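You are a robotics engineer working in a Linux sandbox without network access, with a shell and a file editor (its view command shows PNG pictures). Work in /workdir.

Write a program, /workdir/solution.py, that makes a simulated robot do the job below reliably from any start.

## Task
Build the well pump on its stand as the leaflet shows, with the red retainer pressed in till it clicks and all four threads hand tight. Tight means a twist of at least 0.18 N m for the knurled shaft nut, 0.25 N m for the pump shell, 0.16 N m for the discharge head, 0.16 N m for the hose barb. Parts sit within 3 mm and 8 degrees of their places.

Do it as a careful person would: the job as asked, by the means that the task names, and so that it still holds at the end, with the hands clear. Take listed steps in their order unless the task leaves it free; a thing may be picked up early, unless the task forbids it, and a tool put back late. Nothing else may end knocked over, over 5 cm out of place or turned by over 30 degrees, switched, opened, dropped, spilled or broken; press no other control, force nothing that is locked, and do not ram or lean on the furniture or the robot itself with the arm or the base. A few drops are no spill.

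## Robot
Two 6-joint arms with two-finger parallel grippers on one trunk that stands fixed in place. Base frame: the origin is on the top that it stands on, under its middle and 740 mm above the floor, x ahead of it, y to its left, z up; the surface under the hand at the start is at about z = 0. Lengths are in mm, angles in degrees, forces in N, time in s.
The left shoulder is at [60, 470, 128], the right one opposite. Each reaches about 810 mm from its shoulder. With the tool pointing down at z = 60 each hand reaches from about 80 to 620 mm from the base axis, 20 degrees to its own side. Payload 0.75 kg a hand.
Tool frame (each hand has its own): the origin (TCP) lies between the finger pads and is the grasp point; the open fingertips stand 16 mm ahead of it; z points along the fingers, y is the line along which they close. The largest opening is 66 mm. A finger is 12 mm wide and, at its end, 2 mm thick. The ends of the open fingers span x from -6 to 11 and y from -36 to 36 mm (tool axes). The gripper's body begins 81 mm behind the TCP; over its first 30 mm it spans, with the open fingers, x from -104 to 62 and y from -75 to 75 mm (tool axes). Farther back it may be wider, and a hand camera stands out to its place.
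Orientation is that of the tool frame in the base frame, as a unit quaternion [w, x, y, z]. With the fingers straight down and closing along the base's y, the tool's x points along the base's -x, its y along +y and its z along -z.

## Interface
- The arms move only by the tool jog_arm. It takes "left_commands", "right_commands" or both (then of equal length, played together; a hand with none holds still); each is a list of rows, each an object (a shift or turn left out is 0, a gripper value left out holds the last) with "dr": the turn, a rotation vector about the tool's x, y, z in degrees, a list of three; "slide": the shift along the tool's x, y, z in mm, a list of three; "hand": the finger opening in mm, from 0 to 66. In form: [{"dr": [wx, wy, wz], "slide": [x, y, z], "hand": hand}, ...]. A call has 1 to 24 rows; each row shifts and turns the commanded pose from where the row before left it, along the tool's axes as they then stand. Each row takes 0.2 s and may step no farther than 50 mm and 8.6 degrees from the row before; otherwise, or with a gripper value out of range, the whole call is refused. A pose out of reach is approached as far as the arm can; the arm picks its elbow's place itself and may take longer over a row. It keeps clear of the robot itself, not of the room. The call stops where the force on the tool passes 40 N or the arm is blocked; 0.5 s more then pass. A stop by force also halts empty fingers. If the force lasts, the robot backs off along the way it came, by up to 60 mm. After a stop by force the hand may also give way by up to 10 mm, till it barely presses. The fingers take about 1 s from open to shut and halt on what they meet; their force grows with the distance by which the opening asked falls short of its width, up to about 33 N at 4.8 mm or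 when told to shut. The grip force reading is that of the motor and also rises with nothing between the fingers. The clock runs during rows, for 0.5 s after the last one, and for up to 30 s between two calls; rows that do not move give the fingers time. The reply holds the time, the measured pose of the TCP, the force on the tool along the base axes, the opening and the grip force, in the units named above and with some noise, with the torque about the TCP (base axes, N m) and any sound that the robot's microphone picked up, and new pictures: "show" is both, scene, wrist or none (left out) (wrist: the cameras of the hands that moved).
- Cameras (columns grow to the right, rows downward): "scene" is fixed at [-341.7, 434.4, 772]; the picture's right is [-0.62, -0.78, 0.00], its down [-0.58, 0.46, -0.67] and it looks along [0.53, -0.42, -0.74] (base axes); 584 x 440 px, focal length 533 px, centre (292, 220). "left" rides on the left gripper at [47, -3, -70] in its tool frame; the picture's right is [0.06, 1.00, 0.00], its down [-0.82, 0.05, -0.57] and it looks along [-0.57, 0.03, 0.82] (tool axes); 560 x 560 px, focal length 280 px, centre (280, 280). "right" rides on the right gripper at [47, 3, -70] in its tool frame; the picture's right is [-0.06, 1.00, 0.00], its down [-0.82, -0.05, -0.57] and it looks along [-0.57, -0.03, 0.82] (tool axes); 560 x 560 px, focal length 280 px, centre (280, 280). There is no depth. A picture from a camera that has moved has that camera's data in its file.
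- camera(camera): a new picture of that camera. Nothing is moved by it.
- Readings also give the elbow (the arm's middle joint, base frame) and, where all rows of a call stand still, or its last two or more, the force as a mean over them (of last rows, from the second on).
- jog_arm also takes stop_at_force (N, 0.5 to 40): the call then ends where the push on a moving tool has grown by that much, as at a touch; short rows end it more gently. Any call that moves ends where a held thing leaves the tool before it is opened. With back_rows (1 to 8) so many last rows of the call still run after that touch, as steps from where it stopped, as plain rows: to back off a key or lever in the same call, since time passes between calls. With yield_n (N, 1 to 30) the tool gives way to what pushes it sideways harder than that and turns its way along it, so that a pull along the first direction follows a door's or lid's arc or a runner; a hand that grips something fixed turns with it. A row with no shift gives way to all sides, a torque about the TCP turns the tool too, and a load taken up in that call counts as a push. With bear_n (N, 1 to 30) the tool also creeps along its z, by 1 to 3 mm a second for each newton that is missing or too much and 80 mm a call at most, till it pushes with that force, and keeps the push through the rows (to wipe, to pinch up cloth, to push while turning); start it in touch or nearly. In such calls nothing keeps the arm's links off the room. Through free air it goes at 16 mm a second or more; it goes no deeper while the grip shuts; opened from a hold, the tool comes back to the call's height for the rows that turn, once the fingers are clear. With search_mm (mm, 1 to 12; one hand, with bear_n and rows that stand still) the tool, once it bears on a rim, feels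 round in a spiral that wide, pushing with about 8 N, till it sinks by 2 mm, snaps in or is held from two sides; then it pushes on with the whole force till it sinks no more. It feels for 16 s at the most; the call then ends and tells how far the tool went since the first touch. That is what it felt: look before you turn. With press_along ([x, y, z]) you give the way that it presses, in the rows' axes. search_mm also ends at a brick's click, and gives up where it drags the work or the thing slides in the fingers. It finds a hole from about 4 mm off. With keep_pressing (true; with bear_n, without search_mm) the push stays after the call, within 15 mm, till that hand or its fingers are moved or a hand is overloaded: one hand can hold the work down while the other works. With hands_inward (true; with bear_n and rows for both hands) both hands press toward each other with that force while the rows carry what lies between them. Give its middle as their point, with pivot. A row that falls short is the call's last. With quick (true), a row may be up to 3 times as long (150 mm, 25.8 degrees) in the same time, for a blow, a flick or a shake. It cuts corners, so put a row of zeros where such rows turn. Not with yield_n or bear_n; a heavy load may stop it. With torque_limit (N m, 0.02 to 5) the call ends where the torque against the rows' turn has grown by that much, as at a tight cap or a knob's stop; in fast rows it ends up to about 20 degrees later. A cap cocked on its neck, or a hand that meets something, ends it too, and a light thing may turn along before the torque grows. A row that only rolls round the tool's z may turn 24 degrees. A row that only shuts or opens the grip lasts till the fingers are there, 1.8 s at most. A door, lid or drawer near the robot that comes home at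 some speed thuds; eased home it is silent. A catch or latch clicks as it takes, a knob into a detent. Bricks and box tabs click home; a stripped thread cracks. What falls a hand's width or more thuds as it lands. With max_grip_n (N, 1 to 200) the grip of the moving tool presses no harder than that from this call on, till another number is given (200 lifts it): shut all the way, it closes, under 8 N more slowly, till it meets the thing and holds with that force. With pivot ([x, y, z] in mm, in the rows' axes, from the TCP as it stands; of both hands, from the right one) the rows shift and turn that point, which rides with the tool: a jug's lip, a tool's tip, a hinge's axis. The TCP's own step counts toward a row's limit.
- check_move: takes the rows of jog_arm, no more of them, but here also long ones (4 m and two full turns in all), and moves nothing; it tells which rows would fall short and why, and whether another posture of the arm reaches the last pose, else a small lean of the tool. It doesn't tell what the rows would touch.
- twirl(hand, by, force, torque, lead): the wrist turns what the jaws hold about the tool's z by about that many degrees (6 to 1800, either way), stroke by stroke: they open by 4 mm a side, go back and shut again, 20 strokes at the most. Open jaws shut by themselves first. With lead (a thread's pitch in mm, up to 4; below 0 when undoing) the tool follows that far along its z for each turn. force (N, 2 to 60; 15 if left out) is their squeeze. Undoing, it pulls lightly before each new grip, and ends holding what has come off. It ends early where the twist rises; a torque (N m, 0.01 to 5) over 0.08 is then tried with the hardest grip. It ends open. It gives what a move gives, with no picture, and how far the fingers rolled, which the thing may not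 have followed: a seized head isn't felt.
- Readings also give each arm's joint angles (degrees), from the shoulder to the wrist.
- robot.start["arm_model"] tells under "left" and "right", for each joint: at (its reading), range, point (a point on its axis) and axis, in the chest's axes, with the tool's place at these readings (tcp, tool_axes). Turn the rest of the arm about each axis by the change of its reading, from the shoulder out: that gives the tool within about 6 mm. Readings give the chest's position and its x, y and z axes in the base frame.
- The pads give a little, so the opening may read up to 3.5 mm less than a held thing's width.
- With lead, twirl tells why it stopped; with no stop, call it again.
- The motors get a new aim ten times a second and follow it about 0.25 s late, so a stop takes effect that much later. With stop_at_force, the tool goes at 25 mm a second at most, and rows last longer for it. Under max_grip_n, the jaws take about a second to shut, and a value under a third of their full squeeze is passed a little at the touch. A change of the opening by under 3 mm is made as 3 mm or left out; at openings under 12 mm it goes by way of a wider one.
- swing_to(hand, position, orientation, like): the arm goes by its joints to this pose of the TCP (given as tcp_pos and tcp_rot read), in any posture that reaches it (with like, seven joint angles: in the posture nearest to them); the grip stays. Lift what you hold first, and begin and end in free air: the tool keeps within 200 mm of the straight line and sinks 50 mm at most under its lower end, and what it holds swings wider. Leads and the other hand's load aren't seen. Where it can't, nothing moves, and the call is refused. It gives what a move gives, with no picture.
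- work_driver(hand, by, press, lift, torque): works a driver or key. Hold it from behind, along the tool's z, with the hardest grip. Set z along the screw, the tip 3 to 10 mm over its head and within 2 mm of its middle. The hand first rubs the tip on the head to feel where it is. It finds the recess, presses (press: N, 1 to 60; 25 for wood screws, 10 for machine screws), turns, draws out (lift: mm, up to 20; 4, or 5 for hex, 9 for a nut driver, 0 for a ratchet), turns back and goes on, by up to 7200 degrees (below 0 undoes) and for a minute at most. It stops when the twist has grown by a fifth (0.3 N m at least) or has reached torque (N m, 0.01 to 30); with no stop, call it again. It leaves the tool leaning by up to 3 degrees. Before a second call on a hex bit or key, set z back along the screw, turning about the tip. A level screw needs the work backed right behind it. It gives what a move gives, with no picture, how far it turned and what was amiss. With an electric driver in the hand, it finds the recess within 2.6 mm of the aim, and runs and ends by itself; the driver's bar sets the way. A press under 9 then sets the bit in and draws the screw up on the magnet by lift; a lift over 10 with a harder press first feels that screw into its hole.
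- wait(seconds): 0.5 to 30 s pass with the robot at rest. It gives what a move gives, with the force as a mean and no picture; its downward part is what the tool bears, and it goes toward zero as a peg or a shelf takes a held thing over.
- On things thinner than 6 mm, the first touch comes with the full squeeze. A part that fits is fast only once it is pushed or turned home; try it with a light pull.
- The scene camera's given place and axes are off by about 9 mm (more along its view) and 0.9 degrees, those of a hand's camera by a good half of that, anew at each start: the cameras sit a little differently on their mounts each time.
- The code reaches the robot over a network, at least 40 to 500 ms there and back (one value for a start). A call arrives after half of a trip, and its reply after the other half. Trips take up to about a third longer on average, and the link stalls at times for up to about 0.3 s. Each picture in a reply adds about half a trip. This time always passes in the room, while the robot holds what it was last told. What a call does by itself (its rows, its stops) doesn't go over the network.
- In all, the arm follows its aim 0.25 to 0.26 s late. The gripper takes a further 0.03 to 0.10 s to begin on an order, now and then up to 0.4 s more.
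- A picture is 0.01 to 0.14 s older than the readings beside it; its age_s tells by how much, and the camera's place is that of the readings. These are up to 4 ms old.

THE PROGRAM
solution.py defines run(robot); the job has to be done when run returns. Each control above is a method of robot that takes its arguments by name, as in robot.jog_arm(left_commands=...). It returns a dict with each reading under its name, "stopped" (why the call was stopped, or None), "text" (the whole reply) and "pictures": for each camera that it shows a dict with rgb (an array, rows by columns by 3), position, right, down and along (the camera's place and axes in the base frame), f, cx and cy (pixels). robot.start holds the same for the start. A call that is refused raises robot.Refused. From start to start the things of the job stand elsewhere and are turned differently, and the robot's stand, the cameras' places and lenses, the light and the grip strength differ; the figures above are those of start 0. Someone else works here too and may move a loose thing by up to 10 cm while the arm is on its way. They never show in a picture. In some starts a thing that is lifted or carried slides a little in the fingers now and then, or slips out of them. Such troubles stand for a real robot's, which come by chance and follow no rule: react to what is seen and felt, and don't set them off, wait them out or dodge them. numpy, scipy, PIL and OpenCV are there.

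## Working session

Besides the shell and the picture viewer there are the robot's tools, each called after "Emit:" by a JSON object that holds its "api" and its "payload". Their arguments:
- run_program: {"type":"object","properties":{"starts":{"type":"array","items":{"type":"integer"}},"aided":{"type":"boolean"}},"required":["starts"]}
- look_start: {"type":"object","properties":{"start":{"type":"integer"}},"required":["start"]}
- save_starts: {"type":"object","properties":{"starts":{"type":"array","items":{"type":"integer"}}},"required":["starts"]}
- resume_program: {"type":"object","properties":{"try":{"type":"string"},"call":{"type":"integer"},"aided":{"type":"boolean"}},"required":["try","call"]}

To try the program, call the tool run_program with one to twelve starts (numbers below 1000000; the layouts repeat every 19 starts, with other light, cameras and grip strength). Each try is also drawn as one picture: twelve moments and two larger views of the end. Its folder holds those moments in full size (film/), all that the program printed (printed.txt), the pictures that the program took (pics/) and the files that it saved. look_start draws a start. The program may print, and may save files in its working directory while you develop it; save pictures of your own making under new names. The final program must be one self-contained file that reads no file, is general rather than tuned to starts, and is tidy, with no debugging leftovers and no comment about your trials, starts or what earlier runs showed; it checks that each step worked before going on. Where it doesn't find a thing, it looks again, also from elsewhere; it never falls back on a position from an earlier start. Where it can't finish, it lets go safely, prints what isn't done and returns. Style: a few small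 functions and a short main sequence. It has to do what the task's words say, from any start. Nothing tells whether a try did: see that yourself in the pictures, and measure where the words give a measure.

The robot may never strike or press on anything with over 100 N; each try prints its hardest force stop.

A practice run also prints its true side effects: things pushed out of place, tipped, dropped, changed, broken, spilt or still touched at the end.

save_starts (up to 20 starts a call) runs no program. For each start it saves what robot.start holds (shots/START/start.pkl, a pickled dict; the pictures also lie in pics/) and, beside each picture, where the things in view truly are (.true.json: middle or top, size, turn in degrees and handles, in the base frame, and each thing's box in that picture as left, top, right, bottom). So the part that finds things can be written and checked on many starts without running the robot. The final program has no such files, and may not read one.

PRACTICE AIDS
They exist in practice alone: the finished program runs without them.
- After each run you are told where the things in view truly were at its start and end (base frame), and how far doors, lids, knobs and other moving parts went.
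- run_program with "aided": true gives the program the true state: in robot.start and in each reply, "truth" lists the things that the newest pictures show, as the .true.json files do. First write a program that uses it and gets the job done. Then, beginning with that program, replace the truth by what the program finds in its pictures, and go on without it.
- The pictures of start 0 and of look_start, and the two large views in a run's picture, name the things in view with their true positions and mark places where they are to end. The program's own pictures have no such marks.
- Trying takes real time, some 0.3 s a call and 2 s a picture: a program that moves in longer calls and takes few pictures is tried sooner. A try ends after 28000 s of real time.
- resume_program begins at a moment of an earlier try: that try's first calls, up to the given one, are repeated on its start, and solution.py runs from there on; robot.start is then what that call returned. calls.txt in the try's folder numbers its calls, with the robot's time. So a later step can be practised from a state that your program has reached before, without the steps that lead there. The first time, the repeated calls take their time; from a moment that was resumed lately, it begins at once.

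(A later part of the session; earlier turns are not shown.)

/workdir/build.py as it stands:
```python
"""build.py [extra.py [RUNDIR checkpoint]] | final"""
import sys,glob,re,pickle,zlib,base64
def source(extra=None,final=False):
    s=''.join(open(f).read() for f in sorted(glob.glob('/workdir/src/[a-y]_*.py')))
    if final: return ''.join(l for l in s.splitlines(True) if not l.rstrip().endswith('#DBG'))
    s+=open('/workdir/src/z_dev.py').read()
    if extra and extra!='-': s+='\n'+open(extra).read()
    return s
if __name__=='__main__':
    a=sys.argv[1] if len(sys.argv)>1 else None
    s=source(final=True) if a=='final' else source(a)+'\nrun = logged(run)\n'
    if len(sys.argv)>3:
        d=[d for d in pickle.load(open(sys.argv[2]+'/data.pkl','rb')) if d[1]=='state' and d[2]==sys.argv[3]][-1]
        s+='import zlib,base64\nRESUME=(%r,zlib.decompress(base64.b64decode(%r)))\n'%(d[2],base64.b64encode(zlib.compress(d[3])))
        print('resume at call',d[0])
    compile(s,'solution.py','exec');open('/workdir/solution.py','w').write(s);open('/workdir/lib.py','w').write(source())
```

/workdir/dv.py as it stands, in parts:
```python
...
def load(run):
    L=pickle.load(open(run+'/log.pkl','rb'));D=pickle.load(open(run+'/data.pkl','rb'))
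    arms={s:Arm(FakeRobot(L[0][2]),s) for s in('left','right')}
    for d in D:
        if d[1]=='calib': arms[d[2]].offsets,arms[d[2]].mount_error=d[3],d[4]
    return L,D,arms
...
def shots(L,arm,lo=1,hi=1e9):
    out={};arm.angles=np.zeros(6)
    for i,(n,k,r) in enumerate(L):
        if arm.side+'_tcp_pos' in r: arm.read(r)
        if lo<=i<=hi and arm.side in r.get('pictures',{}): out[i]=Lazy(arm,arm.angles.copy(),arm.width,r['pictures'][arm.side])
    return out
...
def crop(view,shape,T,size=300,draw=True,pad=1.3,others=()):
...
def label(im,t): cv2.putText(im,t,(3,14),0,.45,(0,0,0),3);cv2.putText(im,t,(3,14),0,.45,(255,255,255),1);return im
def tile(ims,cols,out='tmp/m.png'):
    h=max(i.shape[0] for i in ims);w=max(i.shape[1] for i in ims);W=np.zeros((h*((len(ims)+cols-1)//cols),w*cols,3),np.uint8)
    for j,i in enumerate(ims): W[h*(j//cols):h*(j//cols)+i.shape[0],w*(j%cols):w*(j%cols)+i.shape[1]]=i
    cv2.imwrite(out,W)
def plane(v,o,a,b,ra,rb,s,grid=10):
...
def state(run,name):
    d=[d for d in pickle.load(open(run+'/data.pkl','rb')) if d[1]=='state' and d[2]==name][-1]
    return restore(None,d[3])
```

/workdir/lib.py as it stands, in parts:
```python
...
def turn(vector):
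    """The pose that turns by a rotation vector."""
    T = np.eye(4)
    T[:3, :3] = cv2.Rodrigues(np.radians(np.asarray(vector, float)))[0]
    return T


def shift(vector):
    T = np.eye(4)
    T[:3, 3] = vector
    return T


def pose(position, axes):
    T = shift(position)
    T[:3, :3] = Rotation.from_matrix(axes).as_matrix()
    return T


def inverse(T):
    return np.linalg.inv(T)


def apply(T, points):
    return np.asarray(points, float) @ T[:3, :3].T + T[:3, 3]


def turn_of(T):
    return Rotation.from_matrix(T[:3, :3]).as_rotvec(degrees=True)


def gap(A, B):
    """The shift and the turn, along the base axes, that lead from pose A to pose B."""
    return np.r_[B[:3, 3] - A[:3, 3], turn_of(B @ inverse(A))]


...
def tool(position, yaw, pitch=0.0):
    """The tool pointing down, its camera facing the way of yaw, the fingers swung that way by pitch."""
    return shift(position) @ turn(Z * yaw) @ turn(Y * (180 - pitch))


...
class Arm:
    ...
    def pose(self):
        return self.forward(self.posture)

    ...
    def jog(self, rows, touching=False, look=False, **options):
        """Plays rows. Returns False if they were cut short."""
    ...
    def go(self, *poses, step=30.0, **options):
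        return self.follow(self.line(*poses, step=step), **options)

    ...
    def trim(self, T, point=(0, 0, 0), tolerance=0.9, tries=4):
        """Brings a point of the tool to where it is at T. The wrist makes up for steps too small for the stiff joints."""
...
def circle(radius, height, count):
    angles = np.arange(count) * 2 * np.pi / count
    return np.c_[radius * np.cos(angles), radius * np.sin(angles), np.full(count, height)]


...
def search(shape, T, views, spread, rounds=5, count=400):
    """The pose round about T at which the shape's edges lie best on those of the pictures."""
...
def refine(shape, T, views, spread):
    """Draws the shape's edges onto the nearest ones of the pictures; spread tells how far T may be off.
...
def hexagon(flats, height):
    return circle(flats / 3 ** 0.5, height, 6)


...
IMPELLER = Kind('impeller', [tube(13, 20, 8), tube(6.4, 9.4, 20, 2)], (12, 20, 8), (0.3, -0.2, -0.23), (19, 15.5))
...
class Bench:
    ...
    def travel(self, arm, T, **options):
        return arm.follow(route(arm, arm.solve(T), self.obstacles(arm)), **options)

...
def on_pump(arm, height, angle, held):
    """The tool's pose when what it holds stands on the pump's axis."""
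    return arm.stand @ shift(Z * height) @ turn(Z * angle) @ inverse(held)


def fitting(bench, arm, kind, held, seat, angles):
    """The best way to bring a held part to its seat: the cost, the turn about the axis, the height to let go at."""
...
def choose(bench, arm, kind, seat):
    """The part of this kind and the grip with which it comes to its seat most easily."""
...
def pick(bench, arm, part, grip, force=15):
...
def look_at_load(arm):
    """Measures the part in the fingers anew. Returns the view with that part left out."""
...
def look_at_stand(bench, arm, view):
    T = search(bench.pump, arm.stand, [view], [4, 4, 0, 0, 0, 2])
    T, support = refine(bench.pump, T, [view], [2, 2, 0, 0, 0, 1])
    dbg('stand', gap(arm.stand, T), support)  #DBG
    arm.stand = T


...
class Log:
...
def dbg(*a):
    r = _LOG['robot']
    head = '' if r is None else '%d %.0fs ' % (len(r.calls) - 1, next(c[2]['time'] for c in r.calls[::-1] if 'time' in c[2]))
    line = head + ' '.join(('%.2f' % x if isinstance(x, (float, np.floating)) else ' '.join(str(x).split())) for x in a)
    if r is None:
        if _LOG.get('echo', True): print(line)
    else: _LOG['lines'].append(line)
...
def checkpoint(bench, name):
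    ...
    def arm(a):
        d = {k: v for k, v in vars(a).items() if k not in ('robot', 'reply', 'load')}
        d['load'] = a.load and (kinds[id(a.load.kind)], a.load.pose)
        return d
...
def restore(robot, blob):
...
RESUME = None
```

```bash
cd /workdir && cat runs/013_start0/dbg.txt | cut -c1-220 | grep -v trim
```

```text
0 103s choose impeller [114.45 121. 9.77] 12.62 160 20
0 103s route 0
1 108s look impeller [-0. -0.63 0.23 -0.15 -0.16 0. ] 0.63
2 110s look impeller [-0.27 -0.17 -0.47 0.09 0. -0. ] 0.60
3 111s gripped 17.70 [ 0.61 -0.2 -0.3 0.22 -0.24 0.96]
4 112s 10.83 300 94
4 112s route 11
5 117s load [-1.23 0.22 0.91 0.49 -2.4 -0.28] 0.49 17.70
5 117s stand [-0.03 0.33 -0. 0. -0. 0.03] 0.60
7 120s [-75.08 31.78 60.55 0.08 70. -3.8 ]
7 120s start [ 0. -1. 155.99] [-0.42 -0.1 -0.36] [0.6, -5.4, 0.7] [-0.02, 0.03, -0.01]
8 122s down [ 0.22 0.43 151.34] [ 0.39 -0.04 0.26] [0.3, -1.7, 3.0] [0.04, -0.05, -0.04]
9 123s down [ 0.11 0.87 150.88] [0.34 0.54 0.28] [0.3, -0.2, 8.6] [0.12, 0.05, -0.02]
10 124s yaw 2 [ 0.24 0.79 150.84] [0.34 0.65 2.06] [0.2, 0.6, 3.6] [-0.08, -0.01, -0.06]
11 126s yaw -2 [ 0.05 0.74 150.22] [ 0.34 0.46 -1.62] [0.4, -1.8, 5.3] [-0.02, -0.04, 0.04]
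12 127s yaw 2 [ -0.12 0.59 150.05] [0.23 0.61 2.13] [-0.5, 0.5, 4.4] [-0.1, -0.02, -0.08]
13 128s yaw -2 [ 0.11 0.85 149.31] [ 0.55 0.62 -1.49] [-1.0, 1.4, 4.8] [-0.01, -0.08, 0.04]
14 130s yaw 0 [ 0.19 0.74 149.18] [0.42 0.7 0.2 ] [1.0, -1.0, 3.2] [-0.13, -0.02, -0.08]
15 131s down [ 0.16 0.8 149.18] [0.29 0.66 0.13] [-0.3, 2.3, -0.4] [-0.11, 0.04, 0.06]
16 132s x 2 [ 0.44 0.84 149.2 ] [2.59 0.59 0.04] [0.8, -3.0, 4.5] [0.09, -0.03, 0.01]
17 134s x -2 [ 0.16 0.66 149.15] [-1.37 0.67 0.3 ] [0.0, 3.7, -0.4] [-0.1, 0.0, -0.01]
18 135s x 2 [ 0.2 1.06 148.62] [2.57 0.81 0.3 ] [1.6, -4.0, 4.4] [0.08, -0.07, 0.04]
19 137s x -2 [ 0.2 0.69 148.67] [-1.66 0.45 0.4 ] [-0.4, 3.2, -0.7] [-0.08, 0.05, -0.05]
20 138s x 0 [ 0.18 0.68 148.64] [0.81 0.55 0.2 ] [1.7, -5.1, 1.5] [-0.01, -0.02, -0.01]
21 139s down [ 0.25 0.74 148.64] [0.69 0.54 0.15] [-0.7, 3.3, 2.2] [-0.04, 0.03, 0.05]
22 141s y 2 [ 0.3 0.68 148.77] [0.46 2.28 0.19] [1.6, -2.1, 3.8] [0.08, 0.04, -0.06]
23 142s y -2 [ 0.16 0.73 148.39] [ 0.32 -1.25 -0.05] [-0.2, 2.5, 0.4] [-0.08, -0.08, 0.08]
24 143s y 2 [ 0.26 0.94 148.1 ] [0.47 2.64 0.19] [1.8, -4.6, 4.0] [0.07, -0.01, -0.04]
25 145s y -2 [ 0.31 0.73 147.94] [ 0.76 -1.49 0.03] [-1.0, 4.3, -0.3] [-0.08, -0.06, 0.07]
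26 146s y 0 [ 0.13 0.69 147.97] [0.52 0.72 0.18] [1.4, -3.4, 1.7] [0.05, 0.05, -0.02]
27 147s down [ 0.11 0.61 147.97] [0.42 0.59 0.03] [-0.8, 2.2, 0.7] [-0.05, 0.04, 0.04]
28 149s sx 2 [ 0.11 0.64 147.89] [0.28 0.77 0.22] [2.0, -4.7, 8.0] [0.02, 0.02, -0.05]
29 150s sx -2 [ 0.12 0.73 147.85] [0.51 0.35 0.24] [-2.6, 7.2, 1.0] [0.01, 0.0, 0.01]
30 152s sx 2 [ 0.09 0.64 147.79] [ 0.24 0.78 -0.03] [1.0, -4.2, 4.3] [0.01, 0.08, 0.07]
31 153s sx -2 [ 0.05 0.59 147.76] [0.36 0.32 0.01] [-1.5, 5.2, -0.1] [0.0, -0.08, 0.01]
32 154s sx 0 [ 0.07 0.68 147.76] [0.46 0.47 0.09] [0.5, 0.2, 9.1] [0.13, 0.06, -0.07]
33 156s down [ 0.04 0.72 147.67] [0.45 0.57 0.25] [0.2, -0.1, 9.1] [0.15, 0.04, -0.04]
34 157s sy 2 [ 0.09 0.73 147.7 ] [0.11 0.59 0.4 ] [-0.7, 5.1, 1.6] [0.06, -0.03, 0.03]
35 158s sy -2 [ 0.05 0.72 147.67] [0.47 0.57 0.35] [-0.4, 0.8, 8.5] [0.15, 0.02, 0.09]
36 160s sy 2 [ 0.07 0.75 147.68] [0.14 0.36 0.2 ] [-1.6, 7.8, 1.0] [-0.02, 0.04, 0.03]
37 161s sy -2 [ -0.02 0.82 147.59] [0.31 0.65 0.28] [-0.5, -0.4, 8.6] [0.15, 0.01, 0.05]
38 162s sy 0 [ 0.03 0.82 147.55] [0.59 0.49 0.23] [-1.1, -1.1, 7.8] [0.11, -0.02, 0.02]
39 164s down [ 0. 0.86 147.57] [ 0.37 0.7 -0.06] [1.6, -0.9, 4.9] [-0.08, 0.01, 0.02]
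40 165s yaw 2 [ 0.01 0.67 147.57] [0.36 0.26 3.93] [0.6, 3.4, 1.7] [0.07, -0.01, -0.07]
41 166s yaw -2 [ 0.08 0.7 147.07] [ 0.5 0.75 -3.23] [0.2, -0.4, 7.3] [-0.01, -0.01, 0.23]
42 168s yaw 2 [ 0.15 0.23 147.07] [0.46 0.41 4.01] [-0.5, 3.3, 0.0] [-0.1, -0.05, -0.12]
43 169s yaw -2 [ 0.11 0.42 146.74] [ 0.73 0.44 -3.12] [-0.3, -0.2, 7.1] [0.07, 0.05, 0.33]
44 170s yaw 0 [ 0.26 0.52 146.67] [ 0.38 0.7 -0.06] [-1.2, 4.2, 0.9] [-0.04, 0.05, -0.07]
45 172s down [ 0.18 0.45 146.69] [0.18 0.63 0.13] [0.4, 3.3, 3.2] [0.07, 0.02, -0.09]
46 172s load [ 0.29 0.14 -0.62 -0.52 0.03 0.19] 0.55 17.70
46 172s now [ 0.13 -0.04 147.19] [-0.35 0.8 0.11] [0.4, 3.3, 3.2] [0.07, 0.02, -0.09]
```

```bash
cd /workdir && cat > t5.py <<'E'
from dv import *
b=state('runs/009_start0','imp0');ims=[]
for run in ('010','013'):
    L=pickle.load(open('runs/%s_start0/log.pkl'%run,'rb'));SL=shots(L,b.left)
    for i in list(SL)[-2:]:
        v=SL[i]();T0=b.left.stand@shift(149*Z);S=IMPELLER.shape
        T,s=refine(S,search(S,T0,[v],[1,1,4,8,8,0],count=3000),[v],[1,1,2,3,3,0]);print(run,i,gap(T0,T),s)
        ims.append(crop(v,S,T,400))
tile(ims,4)
E
python t5.py; cat runs/013_start0/printed.txt | head; ls runs/013_start0 runs/013_start0/film
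```

```text
010 63 [-0.08  0.81  2.82  5.12 -2.24 -0.04] 0.6578956587243314
010 65 [-0.74 -0.    2.39  4.32 -2.05  0.02] 0.6301652371439751
013 46 [-0.18  0.09 -2.27 -0.22  0.02  0.  ] 0.5790194946092969
013 48 [-0.01  0.1  -2.11 -1.12 -1.09 -0.03] 0.5898212481248422
runs/013_start0:
calls.txt
data.pkl
dbg.txt
film
film.png
log.pkl
pics
printed.txt
solution.py

runs/013_start0/film:
00_97s.png
01_103s.png
02_110s.png
03_117s.png
04_123s.png
05_130s.png
06_138s.png
07_146s.png
08_154s.png
09_162s.png
10_172s.png
11_175s.png
```

View /workdir/tmp/m.png

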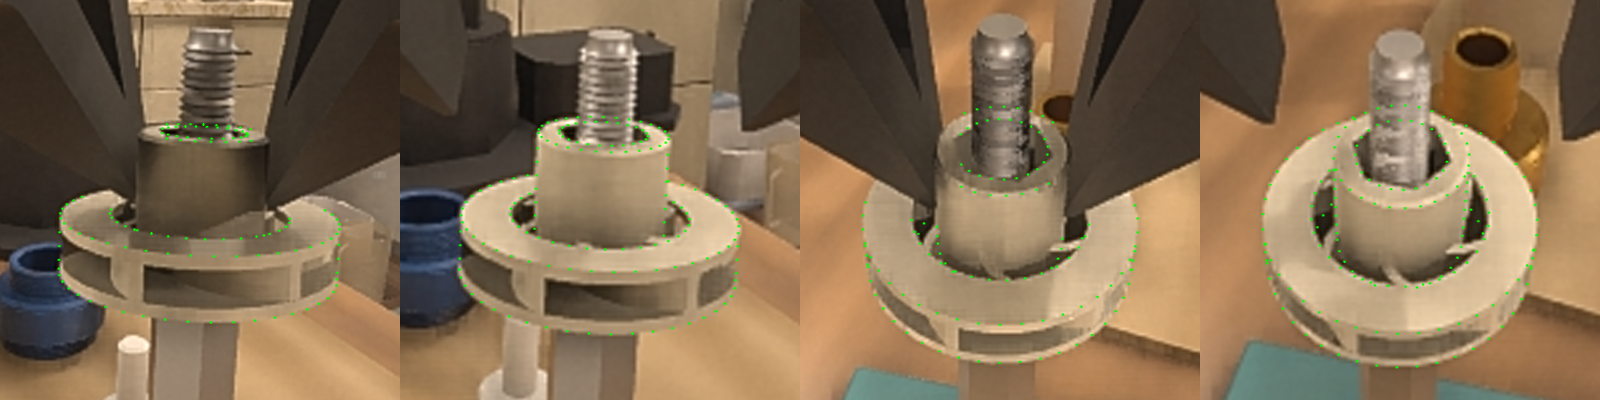

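```bash
cd /workdir && cat > e4.py <<'E'
PITCHES = (20,); IMPELLER.slide = 45
def run(robot):
    bench = restore(robot, RESUME[1]); arm = bench.left
    pick(bench, arm, *choose(bench, arm, IMPELLER, 59), force=60)
    cost, angle, height = fitting(bench, arm, IMPELLER, arm.load.pose, 59, range(0, 360, 60))
    at = lambda z, d=(0, 0, 0), s=(0, 0, 0): on_pump(arm, z, angle, arm.load.pose @ inverse(shift(s) @ turn(d)))
    bench.travel(arm, at(200), rest=2, look=True)
    look_at_stand(bench, arm, look_at_load(arm))
    arm.go(at(193), step=10); arm.trim(at(193), arm.load.pose[:3, 3], 1.5)
    arm.go(at(162), step=5); arm.trim(at(162), arm.load.pose[:3, 3], 0.6); look_at_load(arm)
    checkpoint(bench, 'over')
    def tell(t):
        P = inverse(arm.stand) @ arm.pose @ arm.load.pose
        dbg(t, P[:3, 3], turn_of(turn(-Z * angle) @ P), arm.reply.get('left_mean force'), arm.reply['left_ft_torque'], arm.reply['stopped'] or '')
        return P[2, 3]
    down = -arm.pose[2, :3]; still = [{'slide': [0, 0, 0]}]
    def step(d): arm.jog([{'slide': (down * d).tolist()}] + still * 3, touching=True); return tell('step %d' % d)
    for k in range(9): step(2)
    for k in range(8): step(-2)
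    look_at_load(arm)
    for f in (3, 6, 10, 15, 20, 28):
        arm.jog(still * 10, touching=True, bear_n=f, yield_n=1, press_along=down.tolist())
        if tell('bear %d' % f) < 125: break
    look_at_load(arm); tell('now')
E
python build.py e4.py runs/009_start0 imp0
```

```text
resume at call 40
```

Emit:
{"api": "resume_program", "payload": {"try": "009_start0", "call": 40}}

```text
start 0: the program ran to its end; ended at 168 s after 43 calls; force stops 0; side effects: wp impeller is still touched; picture: runs/014_start0/film.png
truly, at the start (base frame, mm): pump stand middle [195.0, -36.0, 93.0], turned -82.0 degrees; impeller middle [95.0, 284.0, 18.0], turned 66.0 degrees; diffuser middle [243.0, 352.0, 17.0], turned 162.0 degrees; impeller middle [97.0, 215.0, 18.0], turned -90.0 degrees; diffuser middle [247.0, 215.0, 19.0], turned -90.0 degrees; impeller middle [114.0, 119.0, 18.0], turned 12.0 degrees; diffuser middle [247.0, 133.0, 19.0], turned -90.0 degrees; impeller middle [29.0, 321.0, 18.0], turned -173.0 degrees; diffuser middle [173.0, 297.0, 19.0], turned -90.0 degrees; impeller middle [23.0, 215.0, 18.0], turned -90.0 degrees; diffuser middle [173.0, 215.0, 19.0], turned -90.0 degrees; inlet screen middle [61.0, -181.0, 21.0], turned -61.0 degrees; bearing sleeve middle [173.0, 160.0, 14.0], turned 19.0 degrees; valve poppet middle [129.0, -181.0, 29.0], turned -89.0 degrees; knurled shaft nut middle [-12.0, 127.0, 14.0], turned 169.0 degrees; pump shell middle [220.0, -269.0, 86.0], turned -89.0 degrees
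truly, at the end (base frame, mm): pump stand middle [195.0, -36.0, 93.0], turned -82.0 degrees; impeller middle [95.0, 284.0, 18.0], turned 66.0 degrees; diffuser middle [243.0, 352.0, 17.0], turned 162.0 degrees; impeller middle [97.0, 215.0, 18.0], turned -90.0 degrees; diffuser middle [247.0, 215.0, 19.0], turned -90.0 degrees; impeller middle [195.0, -36.0, 105.0], turned 93.0 degrees; diffuser middle [247.0, 133.0, 19.0], turned -90.0 degrees; impeller middle [29.0, 321.0, 18.0], turned -173.0 degrees; diffuser middle [173.0, 297.0, 19.0], turned -90.0 degrees; impeller middle [23.0, 215.0, 18.0], turned -90.0 degrees; diffuser middle [173.0, 215.0, 19.0], turned -90.0 degrees; inlet screen middle [195.0, -36.0, 31.0], turned -53.0 degrees; bearing sleeve middle [173.0, 160.0, 14.0], turned 19.0 degrees; valve poppet middle [129.0, -181.0, 29.0], turned -89.0 degrees; knurled shaft nut middle [-12.0, 127.0, 14.0], turned 169.0 degrees; pump shell middle [220.0, -269.0, 86.0], turned -89.0 degrees
Traceback (most recent call last):
  File "solution.py", line 999, in run
    try: main(robot)
         ~~~~^^^^^^^
  File "solution.py", line 1050, in run
    look_at_load(arm); tell('now')
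    ~~~~~~~~~~~~^^^^^
  File "solution.py", line 914, in look_at_load
    raise Trouble('the %s has slipped' % load.kind.name)
<run_path>.Trouble: the impeller has slipped
```

```bash
cd /workdir && cat runs/014_start0/dbg.txt | cut -c1-220 | tail -n +7
```

```text
4 112s trim [ 0.37 -0.99 1.14] [ 0.03 -0.28 0.07]
5 113s trim [ 0.47 -1.19 1.43] [ 0.03 -0.29 0.07]
7 115s gripped 17.40 [-1.7 0.46 -0.76 -0.15 0.05 1.16]
8 116s route 11
9 120s load [-0.32 0.52 0.52 0.44 -0.1 -0.13] 0.59 17.40
9 120s stand [ 0.14 0.37 -0. 0. -0. -0.02] 0.62
10 122s trim [-0.13 -0.89 3.35] [-0.36 -0.22 -0.29]
11 122s trim [ 0.86 1.42 -0.15] [ 0.03 -0.16 0.2 ]
12 124s trim [0. 0.87 2.7 ] [-0.31 0.37 0.2 ]
13 125s trim [-0.09 0.68 2.47] [-0.02 -0.31 -0.04]
14 126s trim [ 0.62 -2.03 3.29] [-0.84 -0.39 0.27]
15 127s trim [ 0.5 -0.27 2.79] [-0.31 -0.52 -0.02]
16 128s trim [-1.41 0.53 1.95] [-0.14 -0.06 0.07]
18 129s load [ 0.5 -0.22 -0.55 0.21 1.58 -0.06] 0.65 17.40
18 129s ===== over
19 131s step 2 [ 0.13 0.44 159.1 ] [-0.16 -1.65 0.04] [0.58, -3.49, 0.57] [0.04, 0.02, 0.04] 
20 132s step 2 [ -0.02 0.5 157.99] [-0.05 -1.62 0.01] [0.6, -3.48, 0.87] [0.06, -0.02, 0.01] 
21 133s step 2 [ 1.23 -1.28 155.83] [ 0. -2.16 -0.55] [-0.14, -1.1, -0.32] [-0.02, -0.05, -0.01] 
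22 135s step 2 [ 1.07 -0.64 156.15] [ 0.07 -1.9 -0.45] [-0.18, -0.16, 0.08] [0.09, 0.02, 0.01] 
23 136s step 2 [ 0.74 0.13 154.76] [ 0.12 -1.65 -0.46] [0.46, -2.23, 1.15] [0.06, -0.02, 0.02] 
24 138s step 2 [ 0.85 -0.12 153.05] [ 0.15 -1.76 -0.47] [0.2, -2.13, 1.65] [0.07, 0.0, 0.0] 
25 139s step 2 [ 0.68 0.09 152.75] [ 0.22 -1.61 -0.55] [0.39, -1.17, 4.75] [0.07, 0.02, 0.04] 
26 140s step 2 [ 0.32 -0.02 152.17] [ 0.21 -1.49 -0.45] [-0.05, -0.93, 4.81] [0.13, 0.08, 0.02] 
27 142s step 2 [ 0.24 0.09 151.27] [ 0.21 -1.49 -0.46] [0.03, -0.38, 6.37] [0.18, 0.02, 0.03] 
28 143s step -2 [ 0.21 0.13 151.28] [ 0.18 -1.38 -0.45] [0.07, -1.3, 2.9] [0.05, 0.02, 0.03] 
29 144s step -2 [ 0.21 0.13 151.28] [ 0.18 -1.38 -0.45] [-0.23, -0.99, -0.18] [-0.12, -0.04, 0.04] 
30 146s step -2 [ 0.3 -0.23 151.27] [ 0.22 -1.51 -0.39] [0.56, -1.48, -3.15] [-0.16, -0.09, 0.03] 
31 147s step -2 [ 0.41 -1.18 151.65] [ 0.15 -1.76 -0.48] [-0.01, -1.4, -5.42] [-0.21, -0.07, 0.08] 
32 148s step -2 [ 0.42 -1.84 151.84] [-0. -2.04 -0.47] [-0.12, -0.88, -6.69] [-0.17, -0.07, 0.05] 
33 150s step -2 [ 0.74 -2. 154.43] [-0.05 -2.29 -0.45] [-0.46, 0.97, -2.29] [0.0, -0.01, 0.02] 
34 151s step -2 [ 0.69 -2.3 155.53] [-0.05 -2.31 -0.38] [-0.92, 1.74, -1.91] [-0.08, 0.02, 0.02] 
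35 152s step -2 [ 0.54 -3. 156.42] [-0.09 -2.56 -0.38] [-0.56, 1.14, -1.38] [-0.05, 0.0, 0.06] 
36 152s load [-1.18 -0.19 0.93 0.02 -2.49 0.06] 0.56 17.70
37 155s bear 3 [ 0.42 0.91 149.57] [ 1.19 0.59 -0.48] [-0.2, -0.63, 2.76] [0.16, 0.06, 0.06] 
38 158s bear 6 [ 0.48 0.92 148.59] [ 1.23 0.84 -0.49] [-0.87, 1.17, 6.75] [0.2, 0.09, 0.04] 
39 160s bear 10 [ 0.12 1.54 146.74] [ 1.5 1.54 -0.65] [-0.89, 2.03, 9.25] [0.19, 0.07, 0.06] 
40 163s bear 15 [ 0.27 2.01 144.45] [ 1.98 2.87 -0.58] [-1.26, 4.32, 13.66] [0.15, 0.06, 0.01] 
41 165s bear 20 [ 0.26 2.18 138.08] [ 2.29 4.03 -0.51] [-1.18, 4.15, 17.03] [0.11, -0.03, 0.0] 
42 168s bear 28 [-0.04 2.17 94.59] [ 2.11 3.95 -0.65] [-0.73, 4.35, 16.67] [0.07, -0.01, 0.0] 
43 168s load [ 0.98 0.41 -1.97 -1.15 2.17 0.5 ] 0.41 17.40
43 168s Traceback (most recent call last): File "solution.py", line 999, in run try: main(robot) ~~~~^^^^^^^ File "solution.py", line 1050, in run look_at_load(arm); tell('now') ~~~~~~~~~~~~^^^^^ File "solution.py", line
```

```bash
cd /workdir && cat > t5.py <<'E'
from dv import *
b=state('runs/009_start0','imp0');ims=[]
for run,cs in (('014',(9,18,36,43)),('013',(5,46))):
    L=pickle.load(open('runs/%s_start0/log.pkl'%run,'rb'));SL=shots(L,b.left)
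    for i in cs:
        v=SL[i]();ims.append(label(cv2.resize(v.rgb[::-1,::-1,::-1][210:400,185:375],None,fx=2.7,fy=2.7,interpolation=cv2.INTER_CUBIC),str(i)))
tile(ims,3)
E
python t5.py
```

```text
(no output)
```

View /workdir/tmp/m.png

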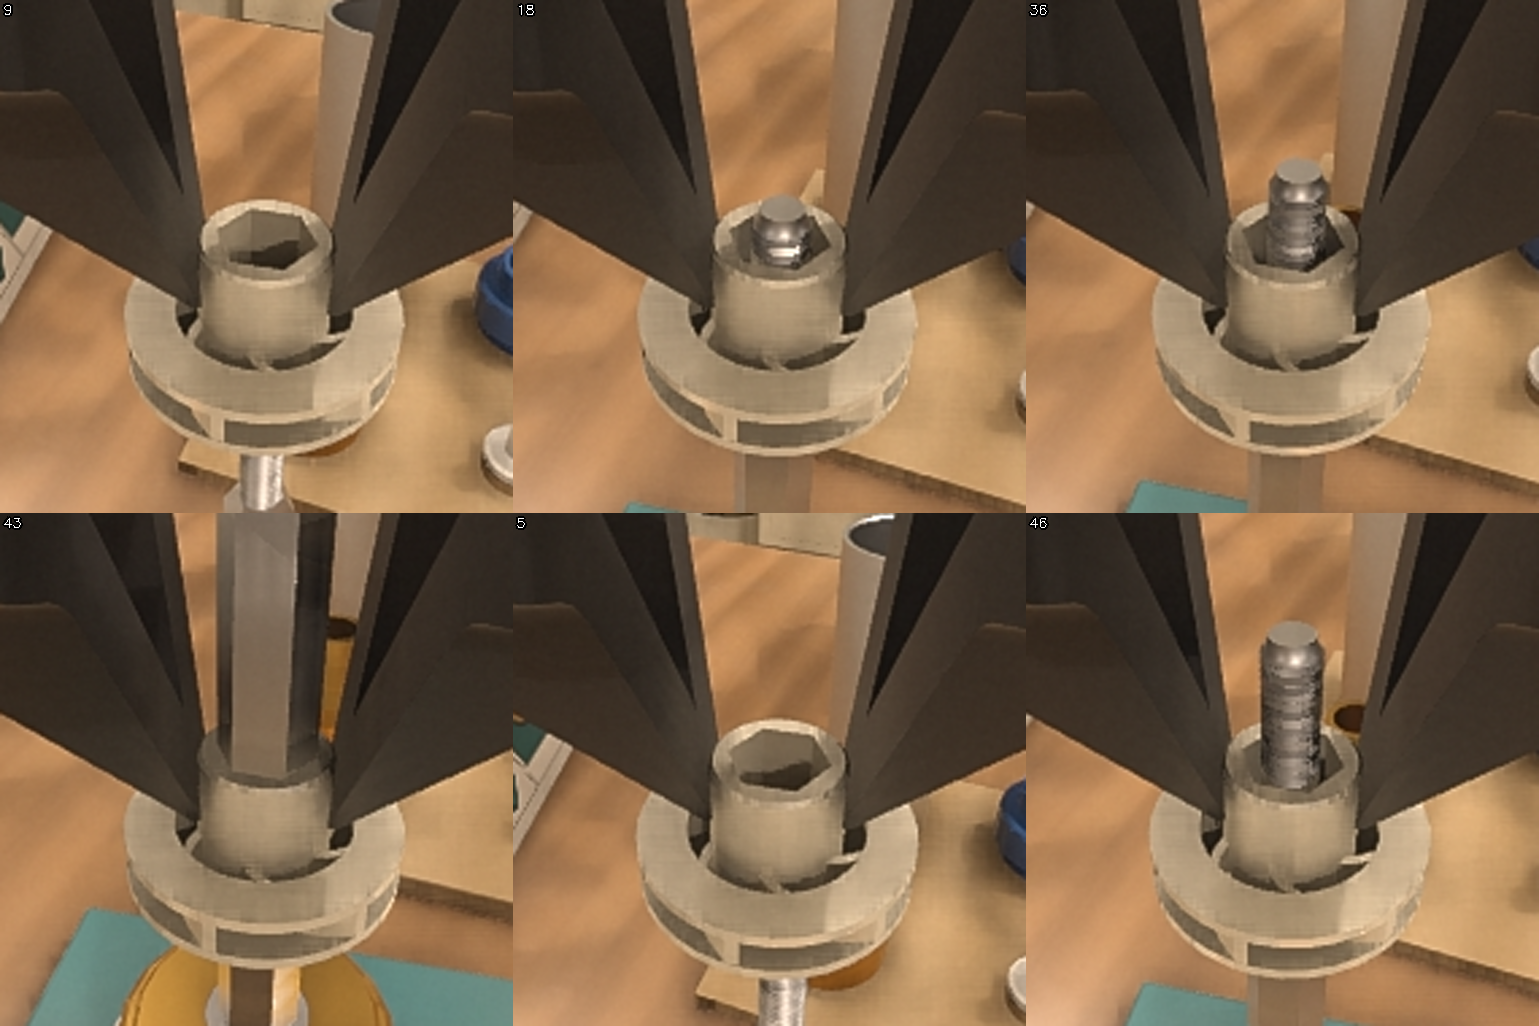

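```bash
cd /workdir && cat > t5.py <<'E'
from dv import *
b=state('runs/014_start0','over');ims=[];S=IMPELLER.shape;St=b.left.stand
for run,cs in (('014',(9,18,43)),('013',(5,46,48))):
    L=pickle.load(open('runs/%s_start0/log.pkl'%run,'rb'));SL=shots(L,b.left)
    for i in cs:
        v=SL[i]();T0=v.tool@b.left.load.pose if i!=48 else St@shift(147*Z)
        T,s=refine(S,search(S,T0,[v],[2,2,3,5,5,0],count=3000),[v],[1,1,2,3,3,0])
        x=St[:3,0]-T[:3,2]*(St[:3,0]@T[:3,2]);y=np.cross(T[:3,2],x)
        im=plane(v,apply(T,20*Z),x,y,(-12,12),(-12,12),20,0);im=cv2.normalize(im,None,0,255,cv2.NORM_MINMAX)
        for p in hexagon(12.2,0): cv2.circle(im,(int((p[0]+12)*20),int((12-p[1])*20)),3,(0,255,0),-1)
        ims.append(label(im,'%d %.2f'%(i,s)))
tile(ims,3)
E
python t5.py
```

```text
(no output)
```

View /workdir/tmp/m.png

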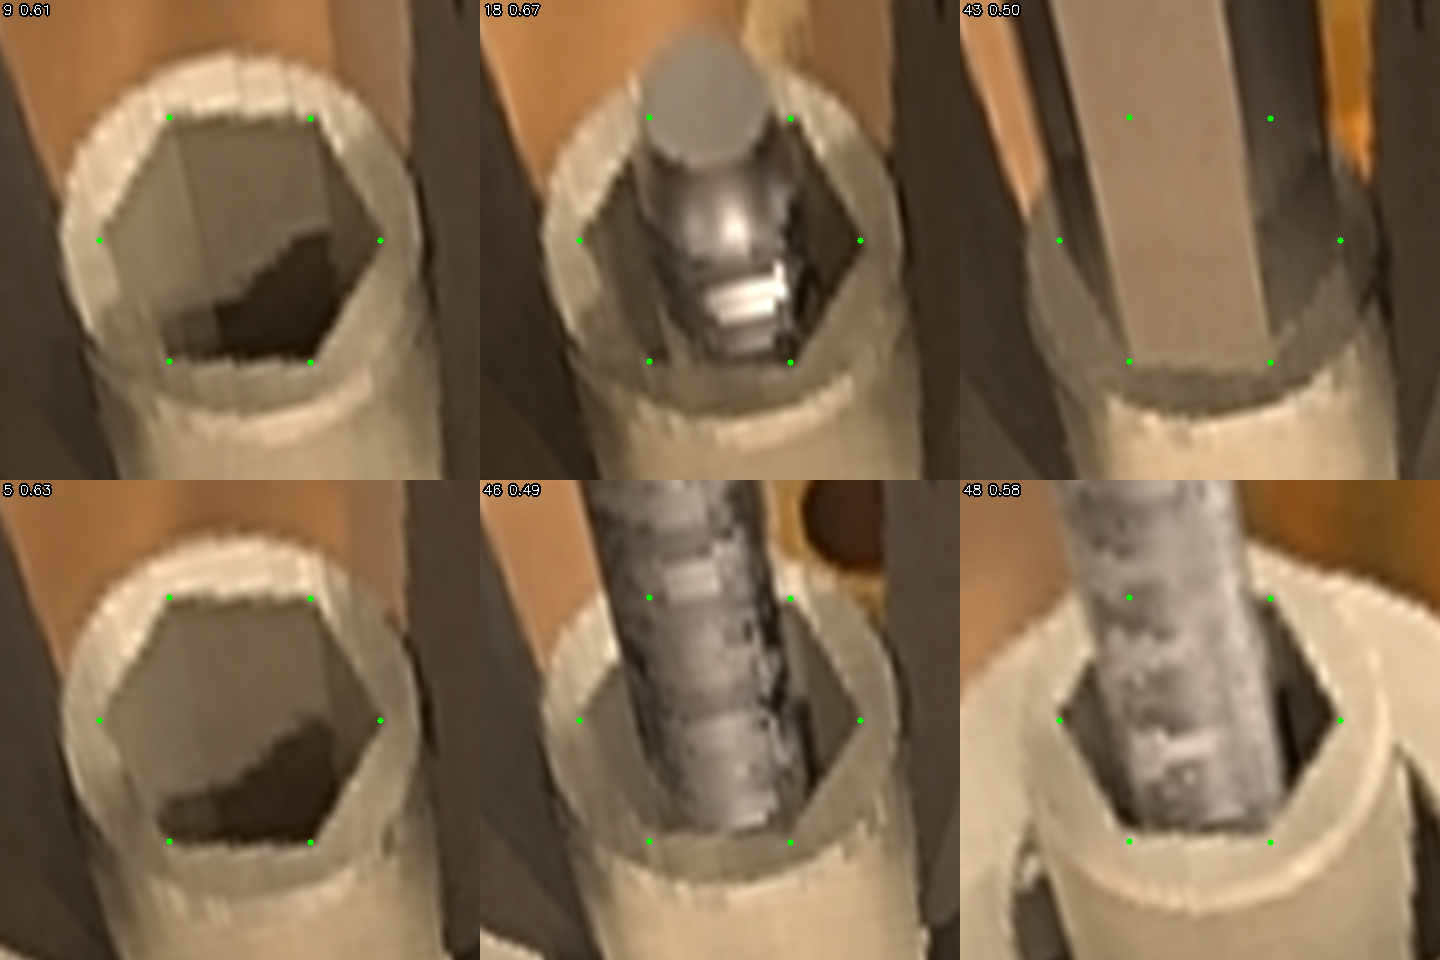

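```bash
cd /workdir && tail -3 runs/014_start0/calls.txt; cat > e5.py <<'E'
def run(robot):
    r = robot.jog_arm(left_commands=[{'hand': 30}, {'slide': [0, 0, 0]}], show='wrist')
    for k in range(3):
        dbg([t for t in r['truth'] if t['name'] == 'impeller' and abs(t['centre'][1] + 36) < 10])
        robot.wait(seconds=2); r = robot.camera(camera='left')
E
python build.py e5.py
```

```text
81 165.3 s jog_arm
82 167.8 s jog_arm
83 167.9 s camera
```

Emit:
{"api": "resume_program", "payload": {"try": "014_start0", "call": 83, "aided": true}}

```text
start 0: the program ran to its end; ended at 177 s after 7 calls; force stops 0; side effects: wp impeller is still touched; picture: runs/015_start0/film.png
truly, at the start (base frame, mm): pump stand middle [195.0, -36.0, 93.0], turned -82.0 degrees; impeller middle [95.0, 284.0, 18.0], turned 66.0 degrees; diffuser middle [243.0, 352.0, 17.0], turned 162.0 degrees; impeller middle [97.0, 215.0, 18.0], turned -90.0 degrees; diffuser middle [247.0, 215.0, 19.0], turned -90.0 degrees; impeller middle [114.0, 119.0, 18.0], turned 12.0 degrees; diffuser middle [247.0, 133.0, 19.0], turned -90.0 degrees; impeller middle [29.0, 321.0, 18.0], turned -173.0 degrees; diffuser middle [173.0, 297.0, 19.0], turned -90.0 degrees; impeller middle [23.0, 215.0, 18.0], turned -90.0 degrees; diffuser middle [173.0, 215.0, 19.0], turned -90.0 degrees; inlet screen middle [61.0, -181.0, 21.0], turned -61.0 degrees; bearing sleeve middle [173.0, 160.0, 14.0], turned 19.0 degrees; valve poppet middle [129.0, -181.0, 29.0], turned -89.0 degrees; knurled shaft nut middle [-12.0, 127.0, 14.0], turned 169.0 degrees; pump shell middle [220.0, -269.0, 86.0], turned -89.0 degrees
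truly, at the end (base frame, mm): pump stand middle [195.0, -36.0, 93.0], turned -82.0 degrees; impeller middle [95.0, 284.0, 18.0], turned 66.0 degrees; diffuser middle [243.0, 352.0, 17.0], turned 162.0 degrees; impeller middle [97.0, 215.0, 18.0], turned -90.0 degrees; diffuser middle [247.0, 215.0, 19.0], turned -90.0 degrees; impeller middle [195.0, -36.0, 103.0], turned 95.0 degrees; diffuser middle [247.0, 133.0, 19.0], turned -90.0 degrees; impeller middle [29.0, 321.0, 18.0], turned -173.0 degrees; diffuser middle [173.0, 297.0, 19.0], turned -90.0 degrees; impeller middle [23.0, 215.0, 18.0], turned -90.0 degrees; diffuser middle [173.0, 215.0, 19.0], turned -90.0 degrees; inlet screen middle [195.0, -36.0, 31.0], turned -53.0 degrees; bearing sleeve middle [173.0, 160.0, 14.0], turned 19.0 degrees; valve poppet middle [129.0, -181.0, 29.0], turned -89.0 degrees; knurled shaft nut middle [-12.0, 127.0, 14.0], turned 169.0 degrees; pump shell middle [220.0, -269.0, 86.0], turned -89.0 degrees
```

```bash
cd /workdir && cat runs/015_start0/dbg.txt | cut -c1-220
```

```text
1 169s [{'name': 'impeller', 'centre': [195.0, -36.0, 103.0], 'size': [39.0, 40.0, 20.0], 'yaw': 95.0, 'tilt': 1, 'foot_top_z': [93.0, 113.0]}]
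3 172s [{'name': 'impeller', 'centre': [195.0, -36.0, 103.0], 'size': [39.0, 40.0, 20.0], 'yaw': 95.0, 'tilt': 1, 'foot_top_z': [93.0, 113.0]}]
5 174s [{'name': 'impeller', 'centre': [195.0, -36.0, 103.0], 'size': [39.0, 40.0, 20.0], 'yaw': 95.0, 'tilt': 1, 'foot_top_z': [93.0, 113.0]}]
```

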